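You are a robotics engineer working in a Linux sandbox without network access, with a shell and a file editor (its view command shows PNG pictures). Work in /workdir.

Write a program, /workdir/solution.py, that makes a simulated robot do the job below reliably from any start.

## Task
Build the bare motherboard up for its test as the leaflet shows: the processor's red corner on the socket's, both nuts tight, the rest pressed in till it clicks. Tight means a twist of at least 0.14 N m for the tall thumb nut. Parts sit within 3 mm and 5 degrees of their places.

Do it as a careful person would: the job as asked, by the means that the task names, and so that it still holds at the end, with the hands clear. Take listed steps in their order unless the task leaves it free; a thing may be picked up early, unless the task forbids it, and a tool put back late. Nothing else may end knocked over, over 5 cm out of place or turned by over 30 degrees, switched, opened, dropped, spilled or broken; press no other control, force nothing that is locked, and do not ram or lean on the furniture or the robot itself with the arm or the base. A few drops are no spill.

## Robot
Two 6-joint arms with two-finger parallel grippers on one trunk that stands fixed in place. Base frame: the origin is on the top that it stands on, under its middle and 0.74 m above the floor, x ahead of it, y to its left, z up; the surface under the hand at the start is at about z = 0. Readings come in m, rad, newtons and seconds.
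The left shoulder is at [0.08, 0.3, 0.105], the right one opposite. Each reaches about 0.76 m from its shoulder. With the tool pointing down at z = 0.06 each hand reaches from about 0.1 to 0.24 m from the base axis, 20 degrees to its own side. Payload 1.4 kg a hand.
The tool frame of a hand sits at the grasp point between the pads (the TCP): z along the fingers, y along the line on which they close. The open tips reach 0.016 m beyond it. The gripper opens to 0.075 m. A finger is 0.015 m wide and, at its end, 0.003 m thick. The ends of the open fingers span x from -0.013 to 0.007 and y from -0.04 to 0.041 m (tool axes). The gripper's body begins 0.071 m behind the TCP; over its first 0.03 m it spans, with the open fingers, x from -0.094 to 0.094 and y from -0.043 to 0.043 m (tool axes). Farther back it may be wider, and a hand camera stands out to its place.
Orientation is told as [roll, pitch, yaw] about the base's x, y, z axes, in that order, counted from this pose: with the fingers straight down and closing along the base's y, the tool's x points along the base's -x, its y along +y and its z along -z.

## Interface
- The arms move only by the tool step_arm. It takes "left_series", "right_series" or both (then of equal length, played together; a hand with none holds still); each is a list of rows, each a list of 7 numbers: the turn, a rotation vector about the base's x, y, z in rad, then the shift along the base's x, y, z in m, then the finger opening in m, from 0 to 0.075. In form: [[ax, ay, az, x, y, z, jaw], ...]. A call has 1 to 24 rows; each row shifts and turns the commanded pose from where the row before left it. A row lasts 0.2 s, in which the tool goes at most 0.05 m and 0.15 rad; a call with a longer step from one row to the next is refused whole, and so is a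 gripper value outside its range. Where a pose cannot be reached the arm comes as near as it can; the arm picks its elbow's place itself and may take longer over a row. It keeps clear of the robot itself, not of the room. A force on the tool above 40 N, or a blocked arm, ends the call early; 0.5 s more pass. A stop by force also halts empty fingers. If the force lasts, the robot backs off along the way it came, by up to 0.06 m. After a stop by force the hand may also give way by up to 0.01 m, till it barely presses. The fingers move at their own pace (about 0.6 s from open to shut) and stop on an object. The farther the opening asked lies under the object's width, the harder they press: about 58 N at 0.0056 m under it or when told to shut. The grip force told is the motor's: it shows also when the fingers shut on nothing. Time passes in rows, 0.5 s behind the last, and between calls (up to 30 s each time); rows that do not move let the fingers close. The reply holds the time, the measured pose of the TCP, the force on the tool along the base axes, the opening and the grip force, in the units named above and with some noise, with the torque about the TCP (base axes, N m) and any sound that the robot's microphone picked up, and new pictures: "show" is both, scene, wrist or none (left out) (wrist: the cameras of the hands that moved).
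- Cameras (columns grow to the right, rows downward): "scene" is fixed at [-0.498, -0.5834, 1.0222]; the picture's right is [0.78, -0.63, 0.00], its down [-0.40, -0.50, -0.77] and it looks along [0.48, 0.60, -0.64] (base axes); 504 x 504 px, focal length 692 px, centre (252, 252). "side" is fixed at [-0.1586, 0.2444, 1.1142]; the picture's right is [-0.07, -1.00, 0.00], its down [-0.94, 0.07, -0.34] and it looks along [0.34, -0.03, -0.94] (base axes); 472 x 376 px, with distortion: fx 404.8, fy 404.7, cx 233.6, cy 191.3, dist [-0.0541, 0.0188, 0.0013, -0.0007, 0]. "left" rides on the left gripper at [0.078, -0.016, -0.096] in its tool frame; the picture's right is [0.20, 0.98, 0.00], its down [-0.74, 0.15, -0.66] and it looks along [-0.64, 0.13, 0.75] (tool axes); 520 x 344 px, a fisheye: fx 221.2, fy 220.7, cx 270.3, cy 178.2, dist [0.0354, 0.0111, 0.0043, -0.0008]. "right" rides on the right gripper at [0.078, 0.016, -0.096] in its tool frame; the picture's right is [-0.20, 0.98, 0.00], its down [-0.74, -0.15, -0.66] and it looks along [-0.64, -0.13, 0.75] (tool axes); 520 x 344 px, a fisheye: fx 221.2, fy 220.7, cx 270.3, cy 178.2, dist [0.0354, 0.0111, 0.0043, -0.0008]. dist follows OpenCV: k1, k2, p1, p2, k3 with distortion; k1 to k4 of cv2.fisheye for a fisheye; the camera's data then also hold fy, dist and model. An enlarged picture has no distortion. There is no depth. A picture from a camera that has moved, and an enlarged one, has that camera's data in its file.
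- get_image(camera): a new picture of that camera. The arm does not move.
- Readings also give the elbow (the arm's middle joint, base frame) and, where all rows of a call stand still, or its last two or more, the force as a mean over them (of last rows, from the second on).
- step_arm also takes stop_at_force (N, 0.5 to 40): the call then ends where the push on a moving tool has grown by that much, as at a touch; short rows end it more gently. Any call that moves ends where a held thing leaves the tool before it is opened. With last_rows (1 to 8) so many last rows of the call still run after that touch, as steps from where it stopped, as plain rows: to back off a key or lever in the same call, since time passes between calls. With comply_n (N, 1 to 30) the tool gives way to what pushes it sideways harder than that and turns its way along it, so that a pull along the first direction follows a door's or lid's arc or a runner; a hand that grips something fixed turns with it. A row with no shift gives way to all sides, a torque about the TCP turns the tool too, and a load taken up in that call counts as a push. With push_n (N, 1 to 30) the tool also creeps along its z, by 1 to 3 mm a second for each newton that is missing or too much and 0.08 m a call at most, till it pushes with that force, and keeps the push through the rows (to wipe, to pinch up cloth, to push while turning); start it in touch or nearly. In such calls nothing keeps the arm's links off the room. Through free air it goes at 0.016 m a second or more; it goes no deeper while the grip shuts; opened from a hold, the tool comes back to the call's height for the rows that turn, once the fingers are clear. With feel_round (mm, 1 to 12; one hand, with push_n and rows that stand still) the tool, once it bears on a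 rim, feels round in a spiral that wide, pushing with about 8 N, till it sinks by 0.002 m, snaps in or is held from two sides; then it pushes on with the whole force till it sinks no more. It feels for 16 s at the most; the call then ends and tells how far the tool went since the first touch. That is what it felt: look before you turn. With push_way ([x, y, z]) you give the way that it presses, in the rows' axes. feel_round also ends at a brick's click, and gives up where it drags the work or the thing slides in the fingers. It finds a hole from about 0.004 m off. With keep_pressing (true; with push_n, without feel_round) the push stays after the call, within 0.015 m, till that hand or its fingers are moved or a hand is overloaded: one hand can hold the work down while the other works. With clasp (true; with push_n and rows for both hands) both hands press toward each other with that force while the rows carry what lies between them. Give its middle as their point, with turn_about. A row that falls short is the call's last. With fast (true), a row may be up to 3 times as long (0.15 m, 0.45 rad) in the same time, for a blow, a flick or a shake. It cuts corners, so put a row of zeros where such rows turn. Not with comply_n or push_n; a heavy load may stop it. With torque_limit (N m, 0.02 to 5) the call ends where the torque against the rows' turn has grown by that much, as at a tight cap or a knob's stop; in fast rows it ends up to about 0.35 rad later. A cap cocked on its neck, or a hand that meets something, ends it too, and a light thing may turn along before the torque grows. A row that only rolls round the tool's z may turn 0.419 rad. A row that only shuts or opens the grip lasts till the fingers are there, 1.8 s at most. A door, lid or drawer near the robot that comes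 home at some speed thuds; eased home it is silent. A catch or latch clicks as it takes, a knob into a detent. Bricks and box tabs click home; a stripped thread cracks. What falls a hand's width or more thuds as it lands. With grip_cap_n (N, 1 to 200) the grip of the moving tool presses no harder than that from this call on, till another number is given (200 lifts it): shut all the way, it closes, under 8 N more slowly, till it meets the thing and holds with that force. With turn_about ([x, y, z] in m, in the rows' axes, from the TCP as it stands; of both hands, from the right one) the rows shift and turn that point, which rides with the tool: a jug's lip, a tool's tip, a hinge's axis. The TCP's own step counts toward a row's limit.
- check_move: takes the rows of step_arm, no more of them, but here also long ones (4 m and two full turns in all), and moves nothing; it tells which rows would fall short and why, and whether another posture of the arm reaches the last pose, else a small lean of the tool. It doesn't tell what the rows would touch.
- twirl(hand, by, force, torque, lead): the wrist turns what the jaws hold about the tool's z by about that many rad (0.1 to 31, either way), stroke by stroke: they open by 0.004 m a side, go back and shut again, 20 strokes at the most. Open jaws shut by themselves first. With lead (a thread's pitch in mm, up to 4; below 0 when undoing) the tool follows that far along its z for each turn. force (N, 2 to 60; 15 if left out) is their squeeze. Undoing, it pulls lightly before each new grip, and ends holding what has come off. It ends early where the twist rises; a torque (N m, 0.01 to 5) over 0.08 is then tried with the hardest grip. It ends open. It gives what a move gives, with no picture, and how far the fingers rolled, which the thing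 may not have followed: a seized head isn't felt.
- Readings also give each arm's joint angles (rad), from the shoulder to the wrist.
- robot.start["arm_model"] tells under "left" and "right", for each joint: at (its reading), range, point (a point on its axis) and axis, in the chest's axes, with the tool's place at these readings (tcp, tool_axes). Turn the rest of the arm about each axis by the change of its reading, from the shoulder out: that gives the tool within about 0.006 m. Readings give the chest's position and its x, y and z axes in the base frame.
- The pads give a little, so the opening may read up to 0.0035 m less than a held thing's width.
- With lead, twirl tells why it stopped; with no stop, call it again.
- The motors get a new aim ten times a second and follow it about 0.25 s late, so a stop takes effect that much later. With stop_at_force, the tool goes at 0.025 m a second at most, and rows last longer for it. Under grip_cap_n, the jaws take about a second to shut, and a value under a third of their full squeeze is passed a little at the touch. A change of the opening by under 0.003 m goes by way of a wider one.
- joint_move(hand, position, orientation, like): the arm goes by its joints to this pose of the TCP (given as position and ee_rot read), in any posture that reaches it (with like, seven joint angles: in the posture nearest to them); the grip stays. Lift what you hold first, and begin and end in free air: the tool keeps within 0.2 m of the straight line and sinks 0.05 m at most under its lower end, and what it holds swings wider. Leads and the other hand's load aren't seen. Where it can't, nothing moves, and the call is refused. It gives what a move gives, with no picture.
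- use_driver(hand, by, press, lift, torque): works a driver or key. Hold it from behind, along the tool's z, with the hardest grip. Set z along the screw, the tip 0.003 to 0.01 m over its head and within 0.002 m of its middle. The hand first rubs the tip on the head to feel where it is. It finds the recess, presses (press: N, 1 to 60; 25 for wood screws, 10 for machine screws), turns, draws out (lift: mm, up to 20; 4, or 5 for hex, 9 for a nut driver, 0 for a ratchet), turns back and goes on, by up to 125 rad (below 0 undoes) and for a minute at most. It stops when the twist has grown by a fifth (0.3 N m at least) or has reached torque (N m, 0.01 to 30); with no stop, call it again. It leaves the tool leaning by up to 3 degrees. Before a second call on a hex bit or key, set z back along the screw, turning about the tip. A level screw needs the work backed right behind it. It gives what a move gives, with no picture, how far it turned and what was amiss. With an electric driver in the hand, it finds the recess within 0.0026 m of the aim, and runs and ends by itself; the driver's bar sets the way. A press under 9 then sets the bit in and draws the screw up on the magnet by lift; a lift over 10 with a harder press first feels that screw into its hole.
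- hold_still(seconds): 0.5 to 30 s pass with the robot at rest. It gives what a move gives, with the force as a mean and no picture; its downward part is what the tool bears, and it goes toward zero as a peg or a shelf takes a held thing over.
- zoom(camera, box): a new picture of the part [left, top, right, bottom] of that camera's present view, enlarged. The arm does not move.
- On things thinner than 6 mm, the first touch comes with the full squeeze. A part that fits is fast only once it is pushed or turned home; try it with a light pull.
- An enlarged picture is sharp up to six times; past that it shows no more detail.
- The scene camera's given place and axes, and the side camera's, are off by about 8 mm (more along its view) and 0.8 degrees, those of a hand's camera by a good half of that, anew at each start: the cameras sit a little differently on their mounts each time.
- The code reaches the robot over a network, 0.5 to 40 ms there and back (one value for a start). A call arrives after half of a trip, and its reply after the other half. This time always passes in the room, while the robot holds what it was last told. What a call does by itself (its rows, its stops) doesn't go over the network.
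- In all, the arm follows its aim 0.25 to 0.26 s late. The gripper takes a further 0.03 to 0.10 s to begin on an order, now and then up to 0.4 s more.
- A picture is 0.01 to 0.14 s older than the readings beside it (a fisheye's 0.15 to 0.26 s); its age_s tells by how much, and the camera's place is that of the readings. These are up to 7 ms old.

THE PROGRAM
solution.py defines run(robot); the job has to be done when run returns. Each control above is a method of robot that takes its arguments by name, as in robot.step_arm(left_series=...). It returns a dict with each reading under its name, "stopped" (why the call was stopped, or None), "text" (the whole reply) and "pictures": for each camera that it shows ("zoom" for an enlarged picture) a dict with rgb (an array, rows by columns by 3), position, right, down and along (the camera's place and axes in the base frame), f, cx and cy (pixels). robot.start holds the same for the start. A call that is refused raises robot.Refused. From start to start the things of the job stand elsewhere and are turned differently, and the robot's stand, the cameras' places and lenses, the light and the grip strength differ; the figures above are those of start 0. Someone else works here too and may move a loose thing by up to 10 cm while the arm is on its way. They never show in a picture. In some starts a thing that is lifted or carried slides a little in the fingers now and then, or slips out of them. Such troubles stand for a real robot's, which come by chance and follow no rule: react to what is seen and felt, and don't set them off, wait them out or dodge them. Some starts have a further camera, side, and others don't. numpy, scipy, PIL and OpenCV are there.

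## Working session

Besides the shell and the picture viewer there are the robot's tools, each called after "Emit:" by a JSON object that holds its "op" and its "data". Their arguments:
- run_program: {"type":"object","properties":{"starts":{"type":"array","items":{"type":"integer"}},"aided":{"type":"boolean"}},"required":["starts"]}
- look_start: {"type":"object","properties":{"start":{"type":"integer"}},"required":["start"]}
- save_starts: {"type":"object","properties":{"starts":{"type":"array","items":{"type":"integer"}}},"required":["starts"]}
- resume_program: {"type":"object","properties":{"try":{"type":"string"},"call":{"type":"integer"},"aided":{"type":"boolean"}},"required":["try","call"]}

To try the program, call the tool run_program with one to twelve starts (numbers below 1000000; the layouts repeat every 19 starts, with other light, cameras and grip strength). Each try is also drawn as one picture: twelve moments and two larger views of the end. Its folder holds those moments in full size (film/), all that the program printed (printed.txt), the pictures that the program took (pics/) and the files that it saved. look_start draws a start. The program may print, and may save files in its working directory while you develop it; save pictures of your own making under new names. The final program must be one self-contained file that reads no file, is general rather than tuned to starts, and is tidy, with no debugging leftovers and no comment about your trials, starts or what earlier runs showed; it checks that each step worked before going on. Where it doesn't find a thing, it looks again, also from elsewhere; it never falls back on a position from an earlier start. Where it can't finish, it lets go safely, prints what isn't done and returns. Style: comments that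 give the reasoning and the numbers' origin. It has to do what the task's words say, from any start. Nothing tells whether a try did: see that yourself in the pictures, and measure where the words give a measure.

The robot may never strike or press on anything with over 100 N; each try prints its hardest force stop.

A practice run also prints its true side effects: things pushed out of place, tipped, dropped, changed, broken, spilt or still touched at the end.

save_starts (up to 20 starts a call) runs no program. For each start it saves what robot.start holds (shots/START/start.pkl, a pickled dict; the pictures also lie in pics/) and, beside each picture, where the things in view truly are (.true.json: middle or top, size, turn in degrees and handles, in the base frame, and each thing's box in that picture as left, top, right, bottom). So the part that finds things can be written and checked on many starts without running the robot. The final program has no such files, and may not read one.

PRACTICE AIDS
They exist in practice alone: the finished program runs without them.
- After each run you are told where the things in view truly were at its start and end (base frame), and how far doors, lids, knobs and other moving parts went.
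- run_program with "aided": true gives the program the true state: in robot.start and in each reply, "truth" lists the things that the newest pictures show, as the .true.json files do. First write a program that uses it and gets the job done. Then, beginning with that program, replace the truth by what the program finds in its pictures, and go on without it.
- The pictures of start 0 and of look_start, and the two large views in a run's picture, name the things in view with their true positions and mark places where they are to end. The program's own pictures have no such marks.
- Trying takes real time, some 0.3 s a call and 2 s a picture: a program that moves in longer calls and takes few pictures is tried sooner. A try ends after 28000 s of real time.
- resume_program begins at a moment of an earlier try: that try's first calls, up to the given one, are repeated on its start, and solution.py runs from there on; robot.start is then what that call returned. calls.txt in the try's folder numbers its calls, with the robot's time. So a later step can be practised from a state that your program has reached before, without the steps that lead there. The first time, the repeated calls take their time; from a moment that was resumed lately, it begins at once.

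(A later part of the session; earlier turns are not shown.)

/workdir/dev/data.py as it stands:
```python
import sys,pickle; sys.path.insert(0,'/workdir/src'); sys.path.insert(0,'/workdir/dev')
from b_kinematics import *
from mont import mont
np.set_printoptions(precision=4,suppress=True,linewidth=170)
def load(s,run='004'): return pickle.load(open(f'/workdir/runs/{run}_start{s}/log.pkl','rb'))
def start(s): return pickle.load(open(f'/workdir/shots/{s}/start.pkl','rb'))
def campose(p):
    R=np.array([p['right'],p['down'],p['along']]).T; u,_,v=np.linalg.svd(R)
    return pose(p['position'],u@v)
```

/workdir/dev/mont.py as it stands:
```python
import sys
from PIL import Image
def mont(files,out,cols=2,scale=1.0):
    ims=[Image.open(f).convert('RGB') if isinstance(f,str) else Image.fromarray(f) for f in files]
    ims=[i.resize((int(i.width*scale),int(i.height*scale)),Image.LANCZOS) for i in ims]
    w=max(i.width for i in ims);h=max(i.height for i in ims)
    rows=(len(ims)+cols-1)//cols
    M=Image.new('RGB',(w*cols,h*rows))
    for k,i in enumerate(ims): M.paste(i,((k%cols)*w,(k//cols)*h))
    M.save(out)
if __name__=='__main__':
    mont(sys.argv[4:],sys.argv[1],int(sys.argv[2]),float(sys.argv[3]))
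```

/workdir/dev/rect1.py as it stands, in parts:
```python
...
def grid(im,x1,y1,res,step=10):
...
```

Emit:
{"op": "run_program", "data": {"starts": [7,26,4,23,42,14,15,33,80], "aided": true}}

```text
start 7: the program ran to its end; ended at 150 s after 160 calls; force stops 0; side effects: none; picture: runs/006_start7/film.png
truly, at the start (base frame, m): test processor middle [0.165, -0.253, 0.027], turned -90.0 degrees; socket frame middle [0.233, -0.343, 0.023], turned -90.0 degrees; heat sink cooler middle [0.31, -0.343, 0.028], turned -90.0 degrees; tall thumb nut middle [0.093, -0.161, 0.019], turned 119.0 degrees; tall thumb nut middle [0.148, -0.142, 0.031], turned 14.0 degrees; clip-on fan middle [0.39, -0.424, 0.016], turned 89.0 degrees; silver memory stick middle [0.419, -0.32, 0.031], turned -90.0 degrees; silver memory stick middle [0.377, -0.32, 0.031], turned -90.0 degrees; graphics card middle [0.3, 0.261, 0.022], turned 106.0 degrees; network card middle [0.42, -0.156, 0.016], turned -106.0 degrees; square heat sink middle [0.252, 0.104, 0.021], turned 60.0 degrees; long heat sink middle [0.162, 0.104, 0.023], turned -143.0 degrees; boot stick middle [0.395, 0.097, 0.035], turned -90.0 degrees; buzzer middle [0.176, 0.222, 0.024], turned -159.0 degrees; start button plug middle [0.43, 0.118, 0.025], turned 10.0 degrees; motherboard leaflet middle [0.561, -0.084, 0.133], turned -90.0 degrees
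truly, at the end (base frame, m): test processor middle [0.165, -0.253, 0.027], turned -90.0 degrees; socket frame middle [0.233, -0.343, 0.023], turned -90.0 degrees; heat sink cooler middle [0.31, -0.343, 0.028], turned -90.0 degrees; tall thumb nut middle [0.093, -0.161, 0.019], turned 119.0 degrees; tall thumb nut middle [0.148, -0.142, 0.031], turned 14.0 degrees; clip-on fan middle [0.39, -0.424, 0.016], turned 89.0 degrees; silver memory stick middle [0.419, -0.32, 0.031], turned -90.0 degrees; silver memory stick middle [0.377, -0.32, 0.031], turned -90.0 degrees; graphics card middle [0.3, 0.261, 0.022], turned 106.0 degrees; network card middle [0.42, -0.156, 0.016], turned -106.0 degrees; square heat sink middle [0.252, 0.104, 0.021], turned 60.0 degrees; long heat sink middle [0.162, 0.104, 0.023], turned -143.0 degrees; boot stick middle [0.395, 0.097, 0.035], turned -90.0 degrees; buzzer middle [0.176, 0.222, 0.024], turned -159.0 degrees; start button plug middle [0.43, 0.118, 0.025], turned 10.0 degrees; motherboard leaflet middle [0.561, -0.084, 0.133], turned -90.0 degrees

start 26: the program ran to its end; ended at 150 s after 160 calls; force stops 0; side effects: none; picture: runs/006_start26/film.png
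truly, at the start (base frame, m): test processor middle [0.165, -0.253, 0.027], turned -90.0 degrees; socket frame middle [0.233, -0.343, 0.023], turned -90.0 degrees; heat sink cooler middle [0.31, -0.343, 0.028], turned -90.0 degrees; tall thumb nut middle [0.093, -0.161, 0.019], turned 119.0 degrees; tall thumb nut middle [0.148, -0.142, 0.031], turned 14.0 degrees; clip-on fan middle [0.39, -0.424, 0.016], turned 89.0 degrees; silver memory stick middle [0.419, -0.32, 0.031], turned -90.0 degrees; silver memory stick middle [0.377, -0.32, 0.031], turned -90.0 degrees; graphics card middle [0.3, 0.261, 0.022], turned 106.0 degrees; network card middle [0.42, -0.156, 0.016], turned -106.0 degrees; square heat sink middle [0.252, 0.104, 0.021], turned 60.0 degrees; long heat sink middle [0.162, 0.104, 0.023], turned -143.0 degrees; boot stick middle [0.395, 0.097, 0.035], turned -90.0 degrees; buzzer middle [0.176, 0.222, 0.024], turned -159.0 degrees; start button plug middle [0.43, 0.118, 0.025], turned 10.0 degrees; motherboard leaflet middle [0.561, -0.084, 0.133], turned -90.0 degrees
truly, at the end (base frame, m): test processor middle [0.165, -0.253, 0.027], turned -90.0 degrees; socket frame middle [0.233, -0.343, 0.023], turned -90.0 degrees; heat sink cooler middle [0.31, -0.343, 0.028], turned -90.0 degrees; tall thumb nut middle [0.093, -0.161, 0.019], turned 119.0 degrees; tall thumb nut middle [0.148, -0.142, 0.031], turned 14.0 degrees; clip-on fan middle [0.39, -0.424, 0.016], turned 89.0 degrees; silver memory stick middle [0.419, -0.32, 0.031], turned -90.0 degrees; silver memory stick middle [0.377, -0.32, 0.031], turned -90.0 degrees; graphics card middle [0.3, 0.261, 0.022], turned 106.0 degrees; network card middle [0.42, -0.156, 0.016], turned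 -106.0 degrees; square heat sink middle [0.252, 0.104, 0.021], turned 60.0 degrees; long heat sink middle [0.162, 0.104, 0.023], turned -143.0 degrees; boot stick middle [0.395, 0.097, 0.035], turned -90.0 degrees; buzzer middle [0.176, 0.222, 0.024], turned -159.0 degrees; start button plug middle [0.43, 0.118, 0.025], turned 10.0 degrees; motherboard leaflet middle [0.561, -0.084, 0.133], turned -90.0 degrees

start 4: the program ran to its end; ended at 2 s after 4 calls; force stops 0; side effects: staff tee is still touched; picture: runs/006_start4/film.png
truly, at the start (base frame, m): test processor middle [0.215, -0.003, 0.027], turned -90.0 degrees; socket frame middle [0.283, -0.093, 0.023], turned -90.0 degrees; heat sink cooler middle [0.147, -0.133, 0.016], turned -88.0 degrees; tall thumb nut middle [0.357, -0.192, 0.019], turned -128.0 degrees; tall thumb nut middle [0.149, 0.076, 0.019], turned -130.0 degrees; clip-on fan middle [0.144, -0.014, 0.014], turned 144.0 degrees; silver memory stick middle [0.469, -0.07, 0.031], turned -90.0 degrees; silver memory stick middle [0.427, -0.07, 0.031], turned -90.0 degrees; graphics card middle [0.214, 0.377, 0.018], turned 0.0 degrees; network card middle [0.331, 0.562, 0.004], turned -65.0 degrees; square heat sink middle [0.166, 0.5, 0.017], turned -140.0 degrees; long heat sink middle [0.249, 0.55, 0.011], turned -165.0 degrees; boot stick middle [0.445, 0.347, 0.035], turned -90.0 degrees; buzzer middle [0.186, 0.241, 0.024], turned 85.0 degrees; start button plug middle [0.252, 0.48, 0.025], turned -122.0 degrees; blue staff t-shirt middle [0.344, -0.326, 0.041], its own corners (two of the hem, then the upper outer ends) [[0.232, -0.323, 0.002], [0.338, -0.296, 0.002], [0.253, -0.448, 0.013], [0.257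, -0.255, 0.001]], the middle of its top edge [0.439, -0.349, 0.004], 13% lying open
truly, at the end (base frame, m): test processor middle [0.215, -0.003, 0.027], turned -90.0 degrees; socket frame middle [0.283, -0.093, 0.023], turned -90.0 degrees; heat sink cooler middle [0.147, -0.133, 0.016], turned -88.0 degrees; tall thumb nut middle [0.357, -0.192, 0.019], turned -128.0 degrees; tall thumb nut middle [0.149, 0.076, 0.019], turned -130.0 degrees; clip-on fan middle [0.144, -0.014, 0.014], turned 144.0 degrees; silver memory stick middle [0.469, -0.07, 0.031], turned -90.0 degrees; silver memory stick middle [0.427, -0.07, 0.031], turned -90.0 degrees; graphics card middle [0.214, 0.377, 0.018], turned 0.0 degrees; network card middle [0.331, 0.562, 0.004], turned -65.0 degrees; square heat sink middle [0.166, 0.5, 0.017], turned -140.0 degrees; long heat sink middle [0.249, 0.55, 0.011], turned -165.0 degrees; boot stick middle [0.445, 0.347, 0.035], turned -90.0 degrees; buzzer middle [0.186, 0.241, 0.024], turned 85.0 degrees; start button plug middle [0.252, 0.48, 0.025], turned -122.0 degrees; blue staff t-shirt middle [0.351, -0.335, 0.06], its own corners (two of the hem, then the upper outer ends) [[0.234, -0.323, 0.002], [0.342, -0.296, 0.002], [0.253, -0.446, 0.013], [0.257, -0.255, 0.001]], the middle of its top edge [0.442, -0.354, 0.003], 13% lying open

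start 23: the program ran to its end; ended at 5 s after 6 calls; force stops 0; side effects: staff tee is still touched; picture: runs/006_start23/film.png
truly, at the start (base frame, m): test processor middle [0.215, -0.003, 0.027], turned -90.0 degrees; socket frame middle [0.283, -0.093, 0.023], turned -90.0 degrees; heat sink cooler middle [0.147, -0.133, 0.016], turned -88.0 degrees; tall thumb nut middle [0.357, -0.192, 0.019], turned -128.0 degrees; tall thumb nut middle [0.149, 0.076, 0.019], turned -130.0 degrees; clip-on fan middle [0.144, -0.014, 0.014], turned 144.0 degrees; silver memory stick middle [0.469, -0.07, 0.031], turned -90.0 degrees; silver memory stick middle [0.427, -0.07, 0.031], turned -90.0 degrees; graphics card middle [0.214, 0.377, 0.018], turned 0.0 degrees; network card middle [0.331, 0.562, 0.004], turned -65.0 degrees; square heat sink middle [0.166, 0.5, 0.017], turned -140.0 degrees; long heat sink middle [0.249, 0.55, 0.011], turned -165.0 degrees; boot stick middle [0.445, 0.347, 0.035], turned -90.0 degrees; buzzer middle [0.186, 0.241, 0.024], turned 85.0 degrees; start button plug middle [0.252, 0.48, 0.025], turned -122.0 degrees; blue staff t-shirt middle [0.343, -0.325, 0.041], its own corners (two of the hem, then the upper outer ends) [[0.232, -0.323, 0.002], [0.337, -0.297, 0.002], [0.252, -0.448, 0.013], [0.257, -0.255, 0.001]], the middle of its top edge [0.438, -0.349, 0.004], 13% lying open
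truly, at the end (base frame, m): test processor middle [0.215, -0.003, 0.027], turned -90.0 degrees; socket frame middle [0.283, -0.093, 0.023], turned -90.0 degrees; heat sink cooler middle [0.147, -0.133, 0.016], turned -88.0 degrees; tall thumb nut middle [0.357, -0.192, 0.019], turned -128.0 degrees; tall thumb nut middle [0.149, 0.076, 0.019], turned -130.0 degrees; clip-on fan middle [0.144, -0.014, 0.014], turned 144.0 degrees; silver memory stick middle [0.469, -0.07, 0.031], turned -90.0 degrees; silver memory stick middle [0.427, -0.07, 0.031], turned -90.0 degrees; graphics card middle [0.214, 0.377, 0.018], turned 0.0 degrees; network card middle [0.331, 0.562, 0.004], turned -65.0 degrees; square heat sink middle [0.166, 0.5, 0.017], turned -140.0 degrees; long heat sink middle [0.249, 0.55, 0.011], turned -165.0 degrees; boot stick middle [0.445, 0.347, 0.035], turned -90.0 degrees; buzzer middle [0.186, 0.241, 0.024], turned 85.0 degrees; start button plug middle [0.252, 0.48, 0.025], turned -122.0 degrees; blue staff t-shirt middle [0.345, -0.327, 0.045], its own corners (two of the hem, then the upper outer ends) [[0.232, -0.323, 0.002], [0.339, -0.297, 0.002], [0.252, -0.447, 0.013], [0.257, -0.255, 0.001]], the middle of its top edge [0.439, -0.351, 0.004], 13% lying open

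start 42: the program ran to its end; ended at 4 s after 6 calls; force stops 0; side effects: staff tee is still touched; picture: runs/006_start42/film.png
truly, at the start (base frame, m): test processor middle [0.215, -0.003, 0.027], turned -90.0 degrees; socket frame middle [0.283, -0.093, 0.023], turned -90.0 degrees; heat sink cooler middle [0.147, -0.133, 0.016], turned -88.0 degrees; tall thumb nut middle [0.357, -0.192, 0.019], turned -128.0 degrees; tall thumb nut middle [0.149, 0.076, 0.019], turned -130.0 degrees; clip-on fan middle [0.144, -0.014, 0.014], turned 144.0 degrees; silver memory stick middle [0.469, -0.07, 0.031], turned -90.0 degrees; silver memory stick middle [0.427, -0.07, 0.031], turned -90.0 degrees; graphics card middle [0.214, 0.377, 0.018], turned 0.0 degrees; network card middle [0.331, 0.562, 0.004], turned -65.0 degrees; square heat sink middle [0.166, 0.5, 0.017], turned -140.0 degrees; long heat sink middle [0.249, 0.55, 0.011], turned -165.0 degrees; boot stick middle [0.445, 0.347, 0.035], turned -90.0 degrees; buzzer middle [0.186, 0.241, 0.024], turned 85.0 degrees; start button plug middle [0.252, 0.48, 0.025], turned -122.0 degrees; blue staff t-shirt middle [0.341, -0.324, 0.041], its own corners (two of the hem, then the upper outer ends) [[0.232, -0.323, 0.002], [0.337, -0.297, 0.002], [0.252, -0.448, 0.013], [0.257, -0.256, 0.001]], the middle of its top edge [0.438, -0.348, 0.004], 13% lying open
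truly, at the end (base frame, m): test processor middle [0.215, -0.003, 0.027], turned -90.0 degrees; socket frame middle [0.283, -0.093, 0.023], turned -90.0 degrees; heat sink cooler middle [0.147, -0.133, 0.016], turned -88.0 degrees; tall thumb nut middle [0.357, -0.192, 0.019], turned -128.0 degrees; tall thumb nut middle [0.149, 0.076, 0.019], turned -130.0 degrees; clip-on fan middle [0.144, -0.014, 0.014], turned 144.0 degrees; silver memory stick middle [0.469, -0.07, 0.031], turned -90.0 degrees; silver memory stick middle [0.427, -0.07, 0.031], turned -90.0 degrees; graphics card middle [0.214, 0.377, 0.018], turned 0.0 degrees; network card middle [0.331, 0.562, 0.004], turned -65.0 degrees; square heat sink middle [0.166, 0.5, 0.017], turned -140.0 degrees; long heat sink middle [0.249, 0.55, 0.011], turned -165.0 degrees; boot stick middle [0.445, 0.347, 0.035], turned -90.0 degrees; buzzer middle [0.186, 0.241, 0.024], turned 85.0 degrees; start button plug middle [0.252, 0.48, 0.025], turned -122.0 degrees; blue staff t-shirt middle [0.342, -0.327, 0.045], its own corners (two of the hem, then the upper outer ends) [[0.232, -0.323, 0.002], [0.338, -0.297, 0.002], [0.252, -0.448, 0.013], [0.257, -0.256, 0.001]], the middle of its top edge [0.439, -0.349, 0.004], 13% lying open

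start 14: the program ran to its end; ended at 2 s after 4 calls; force stops 0; side effects: staff tee is still touched; picture: runs/006_start14/film.png
truly, at the start (base frame, m): test processor middle [0.215, -0.003, 0.027], turned -90.0 degrees; socket frame middle [0.283, -0.093, 0.023], turned -90.0 degrees; heat sink cooler middle [0.36, -0.093, 0.028], turned -90.0 degrees; tall thumb nut middle [0.116, -0.028, 0.019], turned 18.0 degrees; tall thumb nut middle [0.177, 0.066, 0.031], turned 10.0 degrees; clip-on fan middle [0.182, -0.129, 0.02], turned -132.0 degrees; silver memory stick middle [0.469, -0.07, 0.031], turned -90.0 degrees; silver memory stick middle [0.427, -0.07, 0.031], turned -90.0 degrees; graphics card middle [0.434, 0.53, 0.014], turned -90.0 degrees; network card middle [0.155, 0.477, 0.013], turned -162.0 degrees; square heat sink middle [0.312, 0.488, 0.021], turned 16.0 degrees; long heat sink middle [0.321, 0.556, 0.011], turned -88.0 degrees; boot stick middle [0.445, 0.347, 0.035], turned -90.0 degrees; buzzer middle [0.381, 0.442, 0.024], turned -23.0 degrees; start button plug middle [0.314, 0.389, 0.025], turned 81.0 degrees; blue staff t-shirt middle [0.342, -0.323, 0.041], its own corners (two of the hem, then the upper outer ends) [[0.232, -0.323, 0.002], [0.338, -0.296, 0.002], [0.253, -0.448, 0.013], [0.257, -0.256, 0.001]], the middle of its top edge [0.439, -0.348, 0.004], 13% lying open
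truly, at the end (base frame, m): test processor middle [0.215, -0.003, 0.027], turned -90.0 degrees; socket frame middle [0.283, -0.093, 0.023], turned -90.0 degrees; heat sink cooler middle [0.36, -0.093, 0.028], turned -90.0 degrees; tall thumb nut middle [0.116, -0.028, 0.019], turned 18.0 degrees; tall thumb nut middle [0.177, 0.066, 0.031], turned 10.0 degrees; clip-on fan middle [0.182, -0.129, 0.02], turned -132.0 degrees; silver memory stick middle [0.469, -0.07, 0.031], turned -90.0 degrees; silver memory stick middle [0.427, -0.07, 0.031], turned -90.0 degrees; graphics card middle [0.434, 0.53, 0.014], turned -90.0 degrees; network card middle [0.155, 0.477, 0.013], turned -162.0 degrees; square heat sink middle [0.312, 0.488, 0.021], turned 16.0 degrees; long heat sink middle [0.321, 0.556, 0.011], turned -88.0 degrees; boot stick middle [0.445, 0.347, 0.035], turned -90.0 degrees; buzzer middle [0.381, 0.442, 0.024], turned -23.0 degrees; start button plug middle [0.314, 0.389, 0.025], turned 81.0 degrees; blue staff t-shirt middle [0.343, -0.324, 0.044], its own corners (two of the hem, then the upper outer ends) [[0.232, -0.323, 0.002], [0.338, -0.296, 0.002], [0.253, -0.448, 0.013], [0.257, -0.256, 0.001]], the middle of its top edge [0.439, -0.349, 0.004], 13% lying open

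start 15: the program ran to its end; ended at 2 s after 4 calls; force stops 0; side effects: staff tee is still touched; picture: runs/006_start15/film.png
truly, at the start (base frame, m): test processor middle [0.215, -0.003, 0.027], turned -90.0 degrees; socket frame middle [0.283, -0.093, 0.023], turned -90.0 degrees; heat sink cooler middle [0.125, -0.108, 0.016], turned -62.0 degrees; tall thumb nut middle [0.389, -0.064, 0.031], turned 168.0 degrees; tall thumb nut middle [0.318, 0.023, 0.031], turned -166.0 degrees; clip-on fan middle [0.123, 0.012, 0.008], turned 37.0 degrees; silver memory stick middle [0.469, -0.07, 0.031], turned -90.0 degrees; silver memory stick middle [0.427, -0.07, 0.031], turned -90.0 degrees; graphics card middle [0.168, 0.393, 0.017], turned -12.0 degrees; network card middle [0.454, 0.25, 0.02], turned 142.0 degrees; square heat sink middle [0.46, 0.427, 0.021], turned 155.0 degrees; long heat sink middle [0.166, 0.244, 0.02], turned -166.0 degrees; boot stick middle [0.445, 0.347, 0.035], turned -90.0 degrees; buzzer middle [0.349, 0.534, 0.012], turned -40.0 degrees; start button plug middle [0.154, 0.504, 0.013], turned 166.0 degrees; blue staff t-shirt middle [0.34, -0.324, 0.041], its own corners (two of the hem, then the upper outer ends) [[0.232, -0.323, 0.002], [0.338, -0.296, 0.002], [0.252, -0.448, 0.013], [0.257, -0.256, 0.001]], the middle of its top edge [0.438, -0.348, 0.004], 13% lying open
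truly, at the end (base frame, m): test processor middle [0.215, -0.003, 0.027], turned -90.0 degrees; socket frame middle [0.283, -0.093, 0.023], turned -90.0 degrees; heat sink cooler middle [0.125, -0.108, 0.016], turned -62.0 degrees; tall thumb nut middle [0.389, -0.064, 0.031], turned 168.0 degrees; tall thumb nut middle [0.318, 0.023, 0.031], turned -166.0 degrees; clip-on fan middle [0.123, 0.012, 0.008], turned 37.0 degrees; silver memory stick middle [0.469, -0.07, 0.031], turned -90.0 degrees; silver memory stick middle [0.427, -0.07, 0.031], turned -90.0 degrees; graphics card middle [0.168, 0.393, 0.017], turned -12.0 degrees; network card middle [0.454, 0.25, 0.02], turned 142.0 degrees; square heat sink middle [0.46, 0.427, 0.021], turned 155.0 degrees; long heat sink middle [0.166, 0.244, 0.02], turned -166.0 degrees; boot stick middle [0.445, 0.347, 0.035], turned -90.0 degrees; buzzer middle [0.349, 0.534, 0.012], turned -40.0 degrees; start button plug middle [0.154, 0.504, 0.013], turned 166.0 degrees; blue staff t-shirt middle [0.341, -0.325, 0.043], its own corners (two of the hem, then the upper outer ends) [[0.232, -0.323, 0.002], [0.338, -0.297, 0.002], [0.252, -0.448, 0.013], [0.257, -0.256, 0.001]], the middle of its top edge [0.438, -0.349, 0.004], 12% lying open

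start 33: the program ran to its end; ended at 2 s after 4 calls; force stops 0; side effects: staff tee was pushed out of place; staff tee is still touched; picture: runs/006_start33/film.png
truly, at the start (base frame, m): test processor middle [0.215, -0.003, 0.027], turned -90.0 degrees; socket frame middle [0.283, -0.093, 0.023], turned -90.0 degrees; heat sink cooler middle [0.36, -0.093, 0.028], turned -90.0 degrees; tall thumb nut middle [0.116, -0.028, 0.019], turned 18.0 degrees; tall thumb nut middle [0.177, 0.066, 0.031], turned 10.0 degrees; clip-on fan middle [0.182, -0.129, 0.02], turned -132.0 degrees; silver memory stick middle [0.469, -0.07, 0.031], turned -90.0 degrees; silver memory stick middle [0.427, -0.07, 0.031], turned -90.0 degrees; graphics card middle [0.434, 0.53, 0.014], turned -90.0 degrees; network card middle [0.155, 0.477, 0.013], turned -162.0 degrees; square heat sink middle [0.312, 0.488, 0.021], turned 16.0 degrees; long heat sink middle [0.321, 0.556, 0.011], turned -88.0 degrees; boot stick middle [0.445, 0.347, 0.035], turned -90.0 degrees; buzzer middle [0.381, 0.442, 0.024], turned -23.0 degrees; start button plug middle [0.314, 0.389, 0.025], turned 81.0 degrees; blue staff t-shirt middle [0.342, -0.323, 0.041], its own corners (two of the hem, then the upper outer ends) [[0.232, -0.323, 0.002], [0.338, -0.297, 0.002], [0.253, -0.448, 0.013], [0.257, -0.256, 0.001]], the middle of its top edge [0.439, -0.348, 0.004], 13% lying open
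truly, at the end (base frame, m): test processor middle [0.215, -0.003, 0.027], turned -90.0 degrees; socket frame middle [0.283, -0.093, 0.023], turned -90.0 degrees; heat sink cooler middle [0.36, -0.093, 0.028], turned -90.0 degrees; tall thumb nut middle [0.116, -0.028, 0.019], turned 18.0 degrees; tall thumb nut middle [0.177, 0.066, 0.031], turned 10.0 degrees; clip-on fan middle [0.182, -0.129, 0.02], turned -132.0 degrees; silver memory stick middle [0.469, -0.07, 0.031], turned -90.0 degrees; silver memory stick middle [0.427, -0.07, 0.031], turned -90.0 degrees; graphics card middle [0.434, 0.53, 0.014], turned -90.0 degrees; network card middle [0.155, 0.477, 0.013], turned -162.0 degrees; square heat sink middle [0.312, 0.488, 0.021], turned 16.0 degrees; long heat sink middle [0.321, 0.556, 0.011], turned -88.0 degrees; boot stick middle [0.445, 0.347, 0.035], turned -90.0 degrees; buzzer middle [0.381, 0.442, 0.024], turned -23.0 degrees; start button plug middle [0.314, 0.389, 0.025], turned 81.0 degrees; blue staff t-shirt middle [0.367, -0.331, 0.054], its own corners (two of the hem, then the upper outer ends) [[0.238, -0.326, 0.004], [0.35, -0.296, 0.002], [0.257, -0.441, 0.013], [0.26, -0.254, 0.001]], the middle of its top edge [0.446, -0.36, 0.003], 13% lying open

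start 80: the program ran to its end; ended at 3 s after 4 calls; force stops 0; side effects: staff tee was pushed out of place; staff tee is still touched; picture: runs/006_start80/film.png
truly, at the start (base frame, m): test processor middle [0.215, -0.003, 0.027], turned -90.0 degrees; socket frame middle [0.283, -0.093, 0.023], turned -90.0 degrees; heat sink cooler middle [0.147, -0.133, 0.016], turned -88.0 degrees; tall thumb nut middle [0.357, -0.192, 0.019], turned -128.0 degrees; tall thumb nut middle [0.149, 0.076, 0.019], turned -130.0 degrees; clip-on fan middle [0.144, -0.014, 0.014], turned 144.0 degrees; silver memory stick middle [0.469, -0.07, 0.031], turned -90.0 degrees; silver memory stick middle [0.427, -0.07, 0.031], turned -90.0 degrees; graphics card middle [0.214, 0.377, 0.018], turned 0.0 degrees; network card middle [0.331, 0.562, 0.004], turned -65.0 degrees; square heat sink middle [0.166, 0.5, 0.017], turned -140.0 degrees; long heat sink middle [0.249, 0.55, 0.011], turned -165.0 degrees; boot stick middle [0.445, 0.347, 0.035], turned -90.0 degrees; buzzer middle [0.186, 0.241, 0.024], turned 85.0 degrees; start button plug middle [0.252, 0.48, 0.025], turned -122.0 degrees; blue staff t-shirt middle [0.344, -0.324, 0.041], its own corners (two of the hem, then the upper outer ends) [[0.232, -0.323, 0.002], [0.338, -0.296, 0.002], [0.253, -0.448, 0.013], [0.257, -0.256, 0.001]], the middle of its top edge [0.439, -0.349, 0.004], 13% lying open
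truly, at the end (base frame, m): test processor middle [0.215, -0.003, 0.027], turned -90.0 degrees; socket frame middle [0.283, -0.093, 0.023], turned -90.0 degrees; heat sink cooler middle [0.147, -0.133, 0.016], turned -88.0 degrees; tall thumb nut middle [0.357, -0.192, 0.019], turned -128.0 degrees; tall thumb nut middle [0.149, 0.076, 0.019], turned -130.0 degrees; clip-on fan middle [0.144, -0.014, 0.014], turned 144.0 degrees; silver memory stick middle [0.469, -0.07, 0.031], turned -90.0 degrees; silver memory stick middle [0.427, -0.07, 0.031], turned -90.0 degrees; graphics card middle [0.214, 0.377, 0.018], turned 0.0 degrees; network card middle [0.331, 0.562, 0.004], turned -65.0 degrees; square heat sink middle [0.166, 0.5, 0.017], turned -140.0 degrees; long heat sink middle [0.249, 0.55, 0.011], turned -165.0 degrees; boot stick middle [0.445, 0.347, 0.035], turned -90.0 degrees; buzzer middle [0.186, 0.241, 0.024], turned 85.0 degrees; start button plug middle [0.252, 0.48, 0.025], turned -122.0 degrees; blue staff t-shirt middle [0.368, -0.33, 0.056], its own corners (two of the hem, then the upper outer ends) [[0.238, -0.323, 0.006], [0.349, -0.294, 0.002], [0.256, -0.44, 0.013], [0.261, -0.252, 0.001]], the middle of its top edge [0.446, -0.36, 0.003], 13% lying open
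```

```bash
cd /workdir/dev
python3 - <<'E'
from data import *
mont([load(s,'006')[-1] for s in (4,23,42,14,15,33,80)]+[load(14,'006')[0]],'/tmp/m.png',4,.7)
E
```

```text
(no output)
```

View /tmp/m.png

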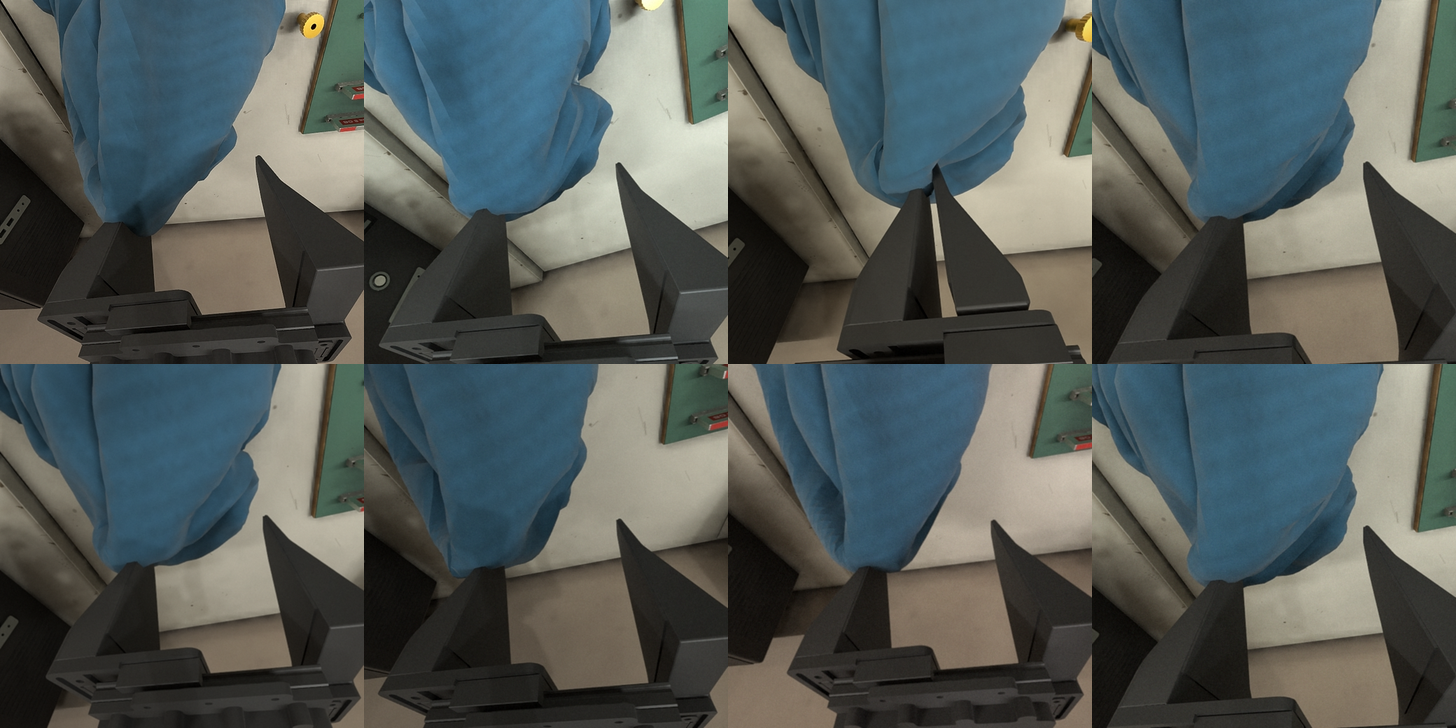

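```bash
cd /workdir/dev; for s in 14 80 23; do cut -c1-260 ../runs/006_start$s/calls.txt; done; python3 - <<'E'
from data import *
import matplotlib; matplotlib.use('Agg'); import matplotlib.pyplot as plt
fig,ax=plt.subplots(6,2,figsize=(17,13))
for c,s in enumerate((7,26)):
    lg=load(s,'006'); lg=lg[:80] if c==0 else lg[80:]; cmd=np.array([e['cmd'] for e in lg]); q=np.array([e['q'] for e in lg])
    for j in range(6): ax[j,c].plot((cmd[:,j]-cmd[0,j])*1e3,'.-'); ax[j,c].plot((q[:,j]-cmd[0,j])*1e3,'.-'); ax[j,c].grid()
plt.tight_layout(); plt.savefig('/tmp/m.png',dpi=85)
E
```

```text
1 1.4 s step_arm
2 1.4 s zoom
3 2.1 s step_arm
4 2.1 s zoom
1 1.4 s step_arm
2 1.5 s zoom
3 2.6 s step_arm
4 2.6 s zoom
1 1.4 s step_arm
2 1.4 s zoom
3 4.5 s step_arm
4 4.5 s zoom
5 5.3 s step_arm
6 5.3 s zoomTraceback (most recent call last):
  File "<stdin>", line 2, in <module>
ModuleNotFoundError: No module named 'matplotlib'
```

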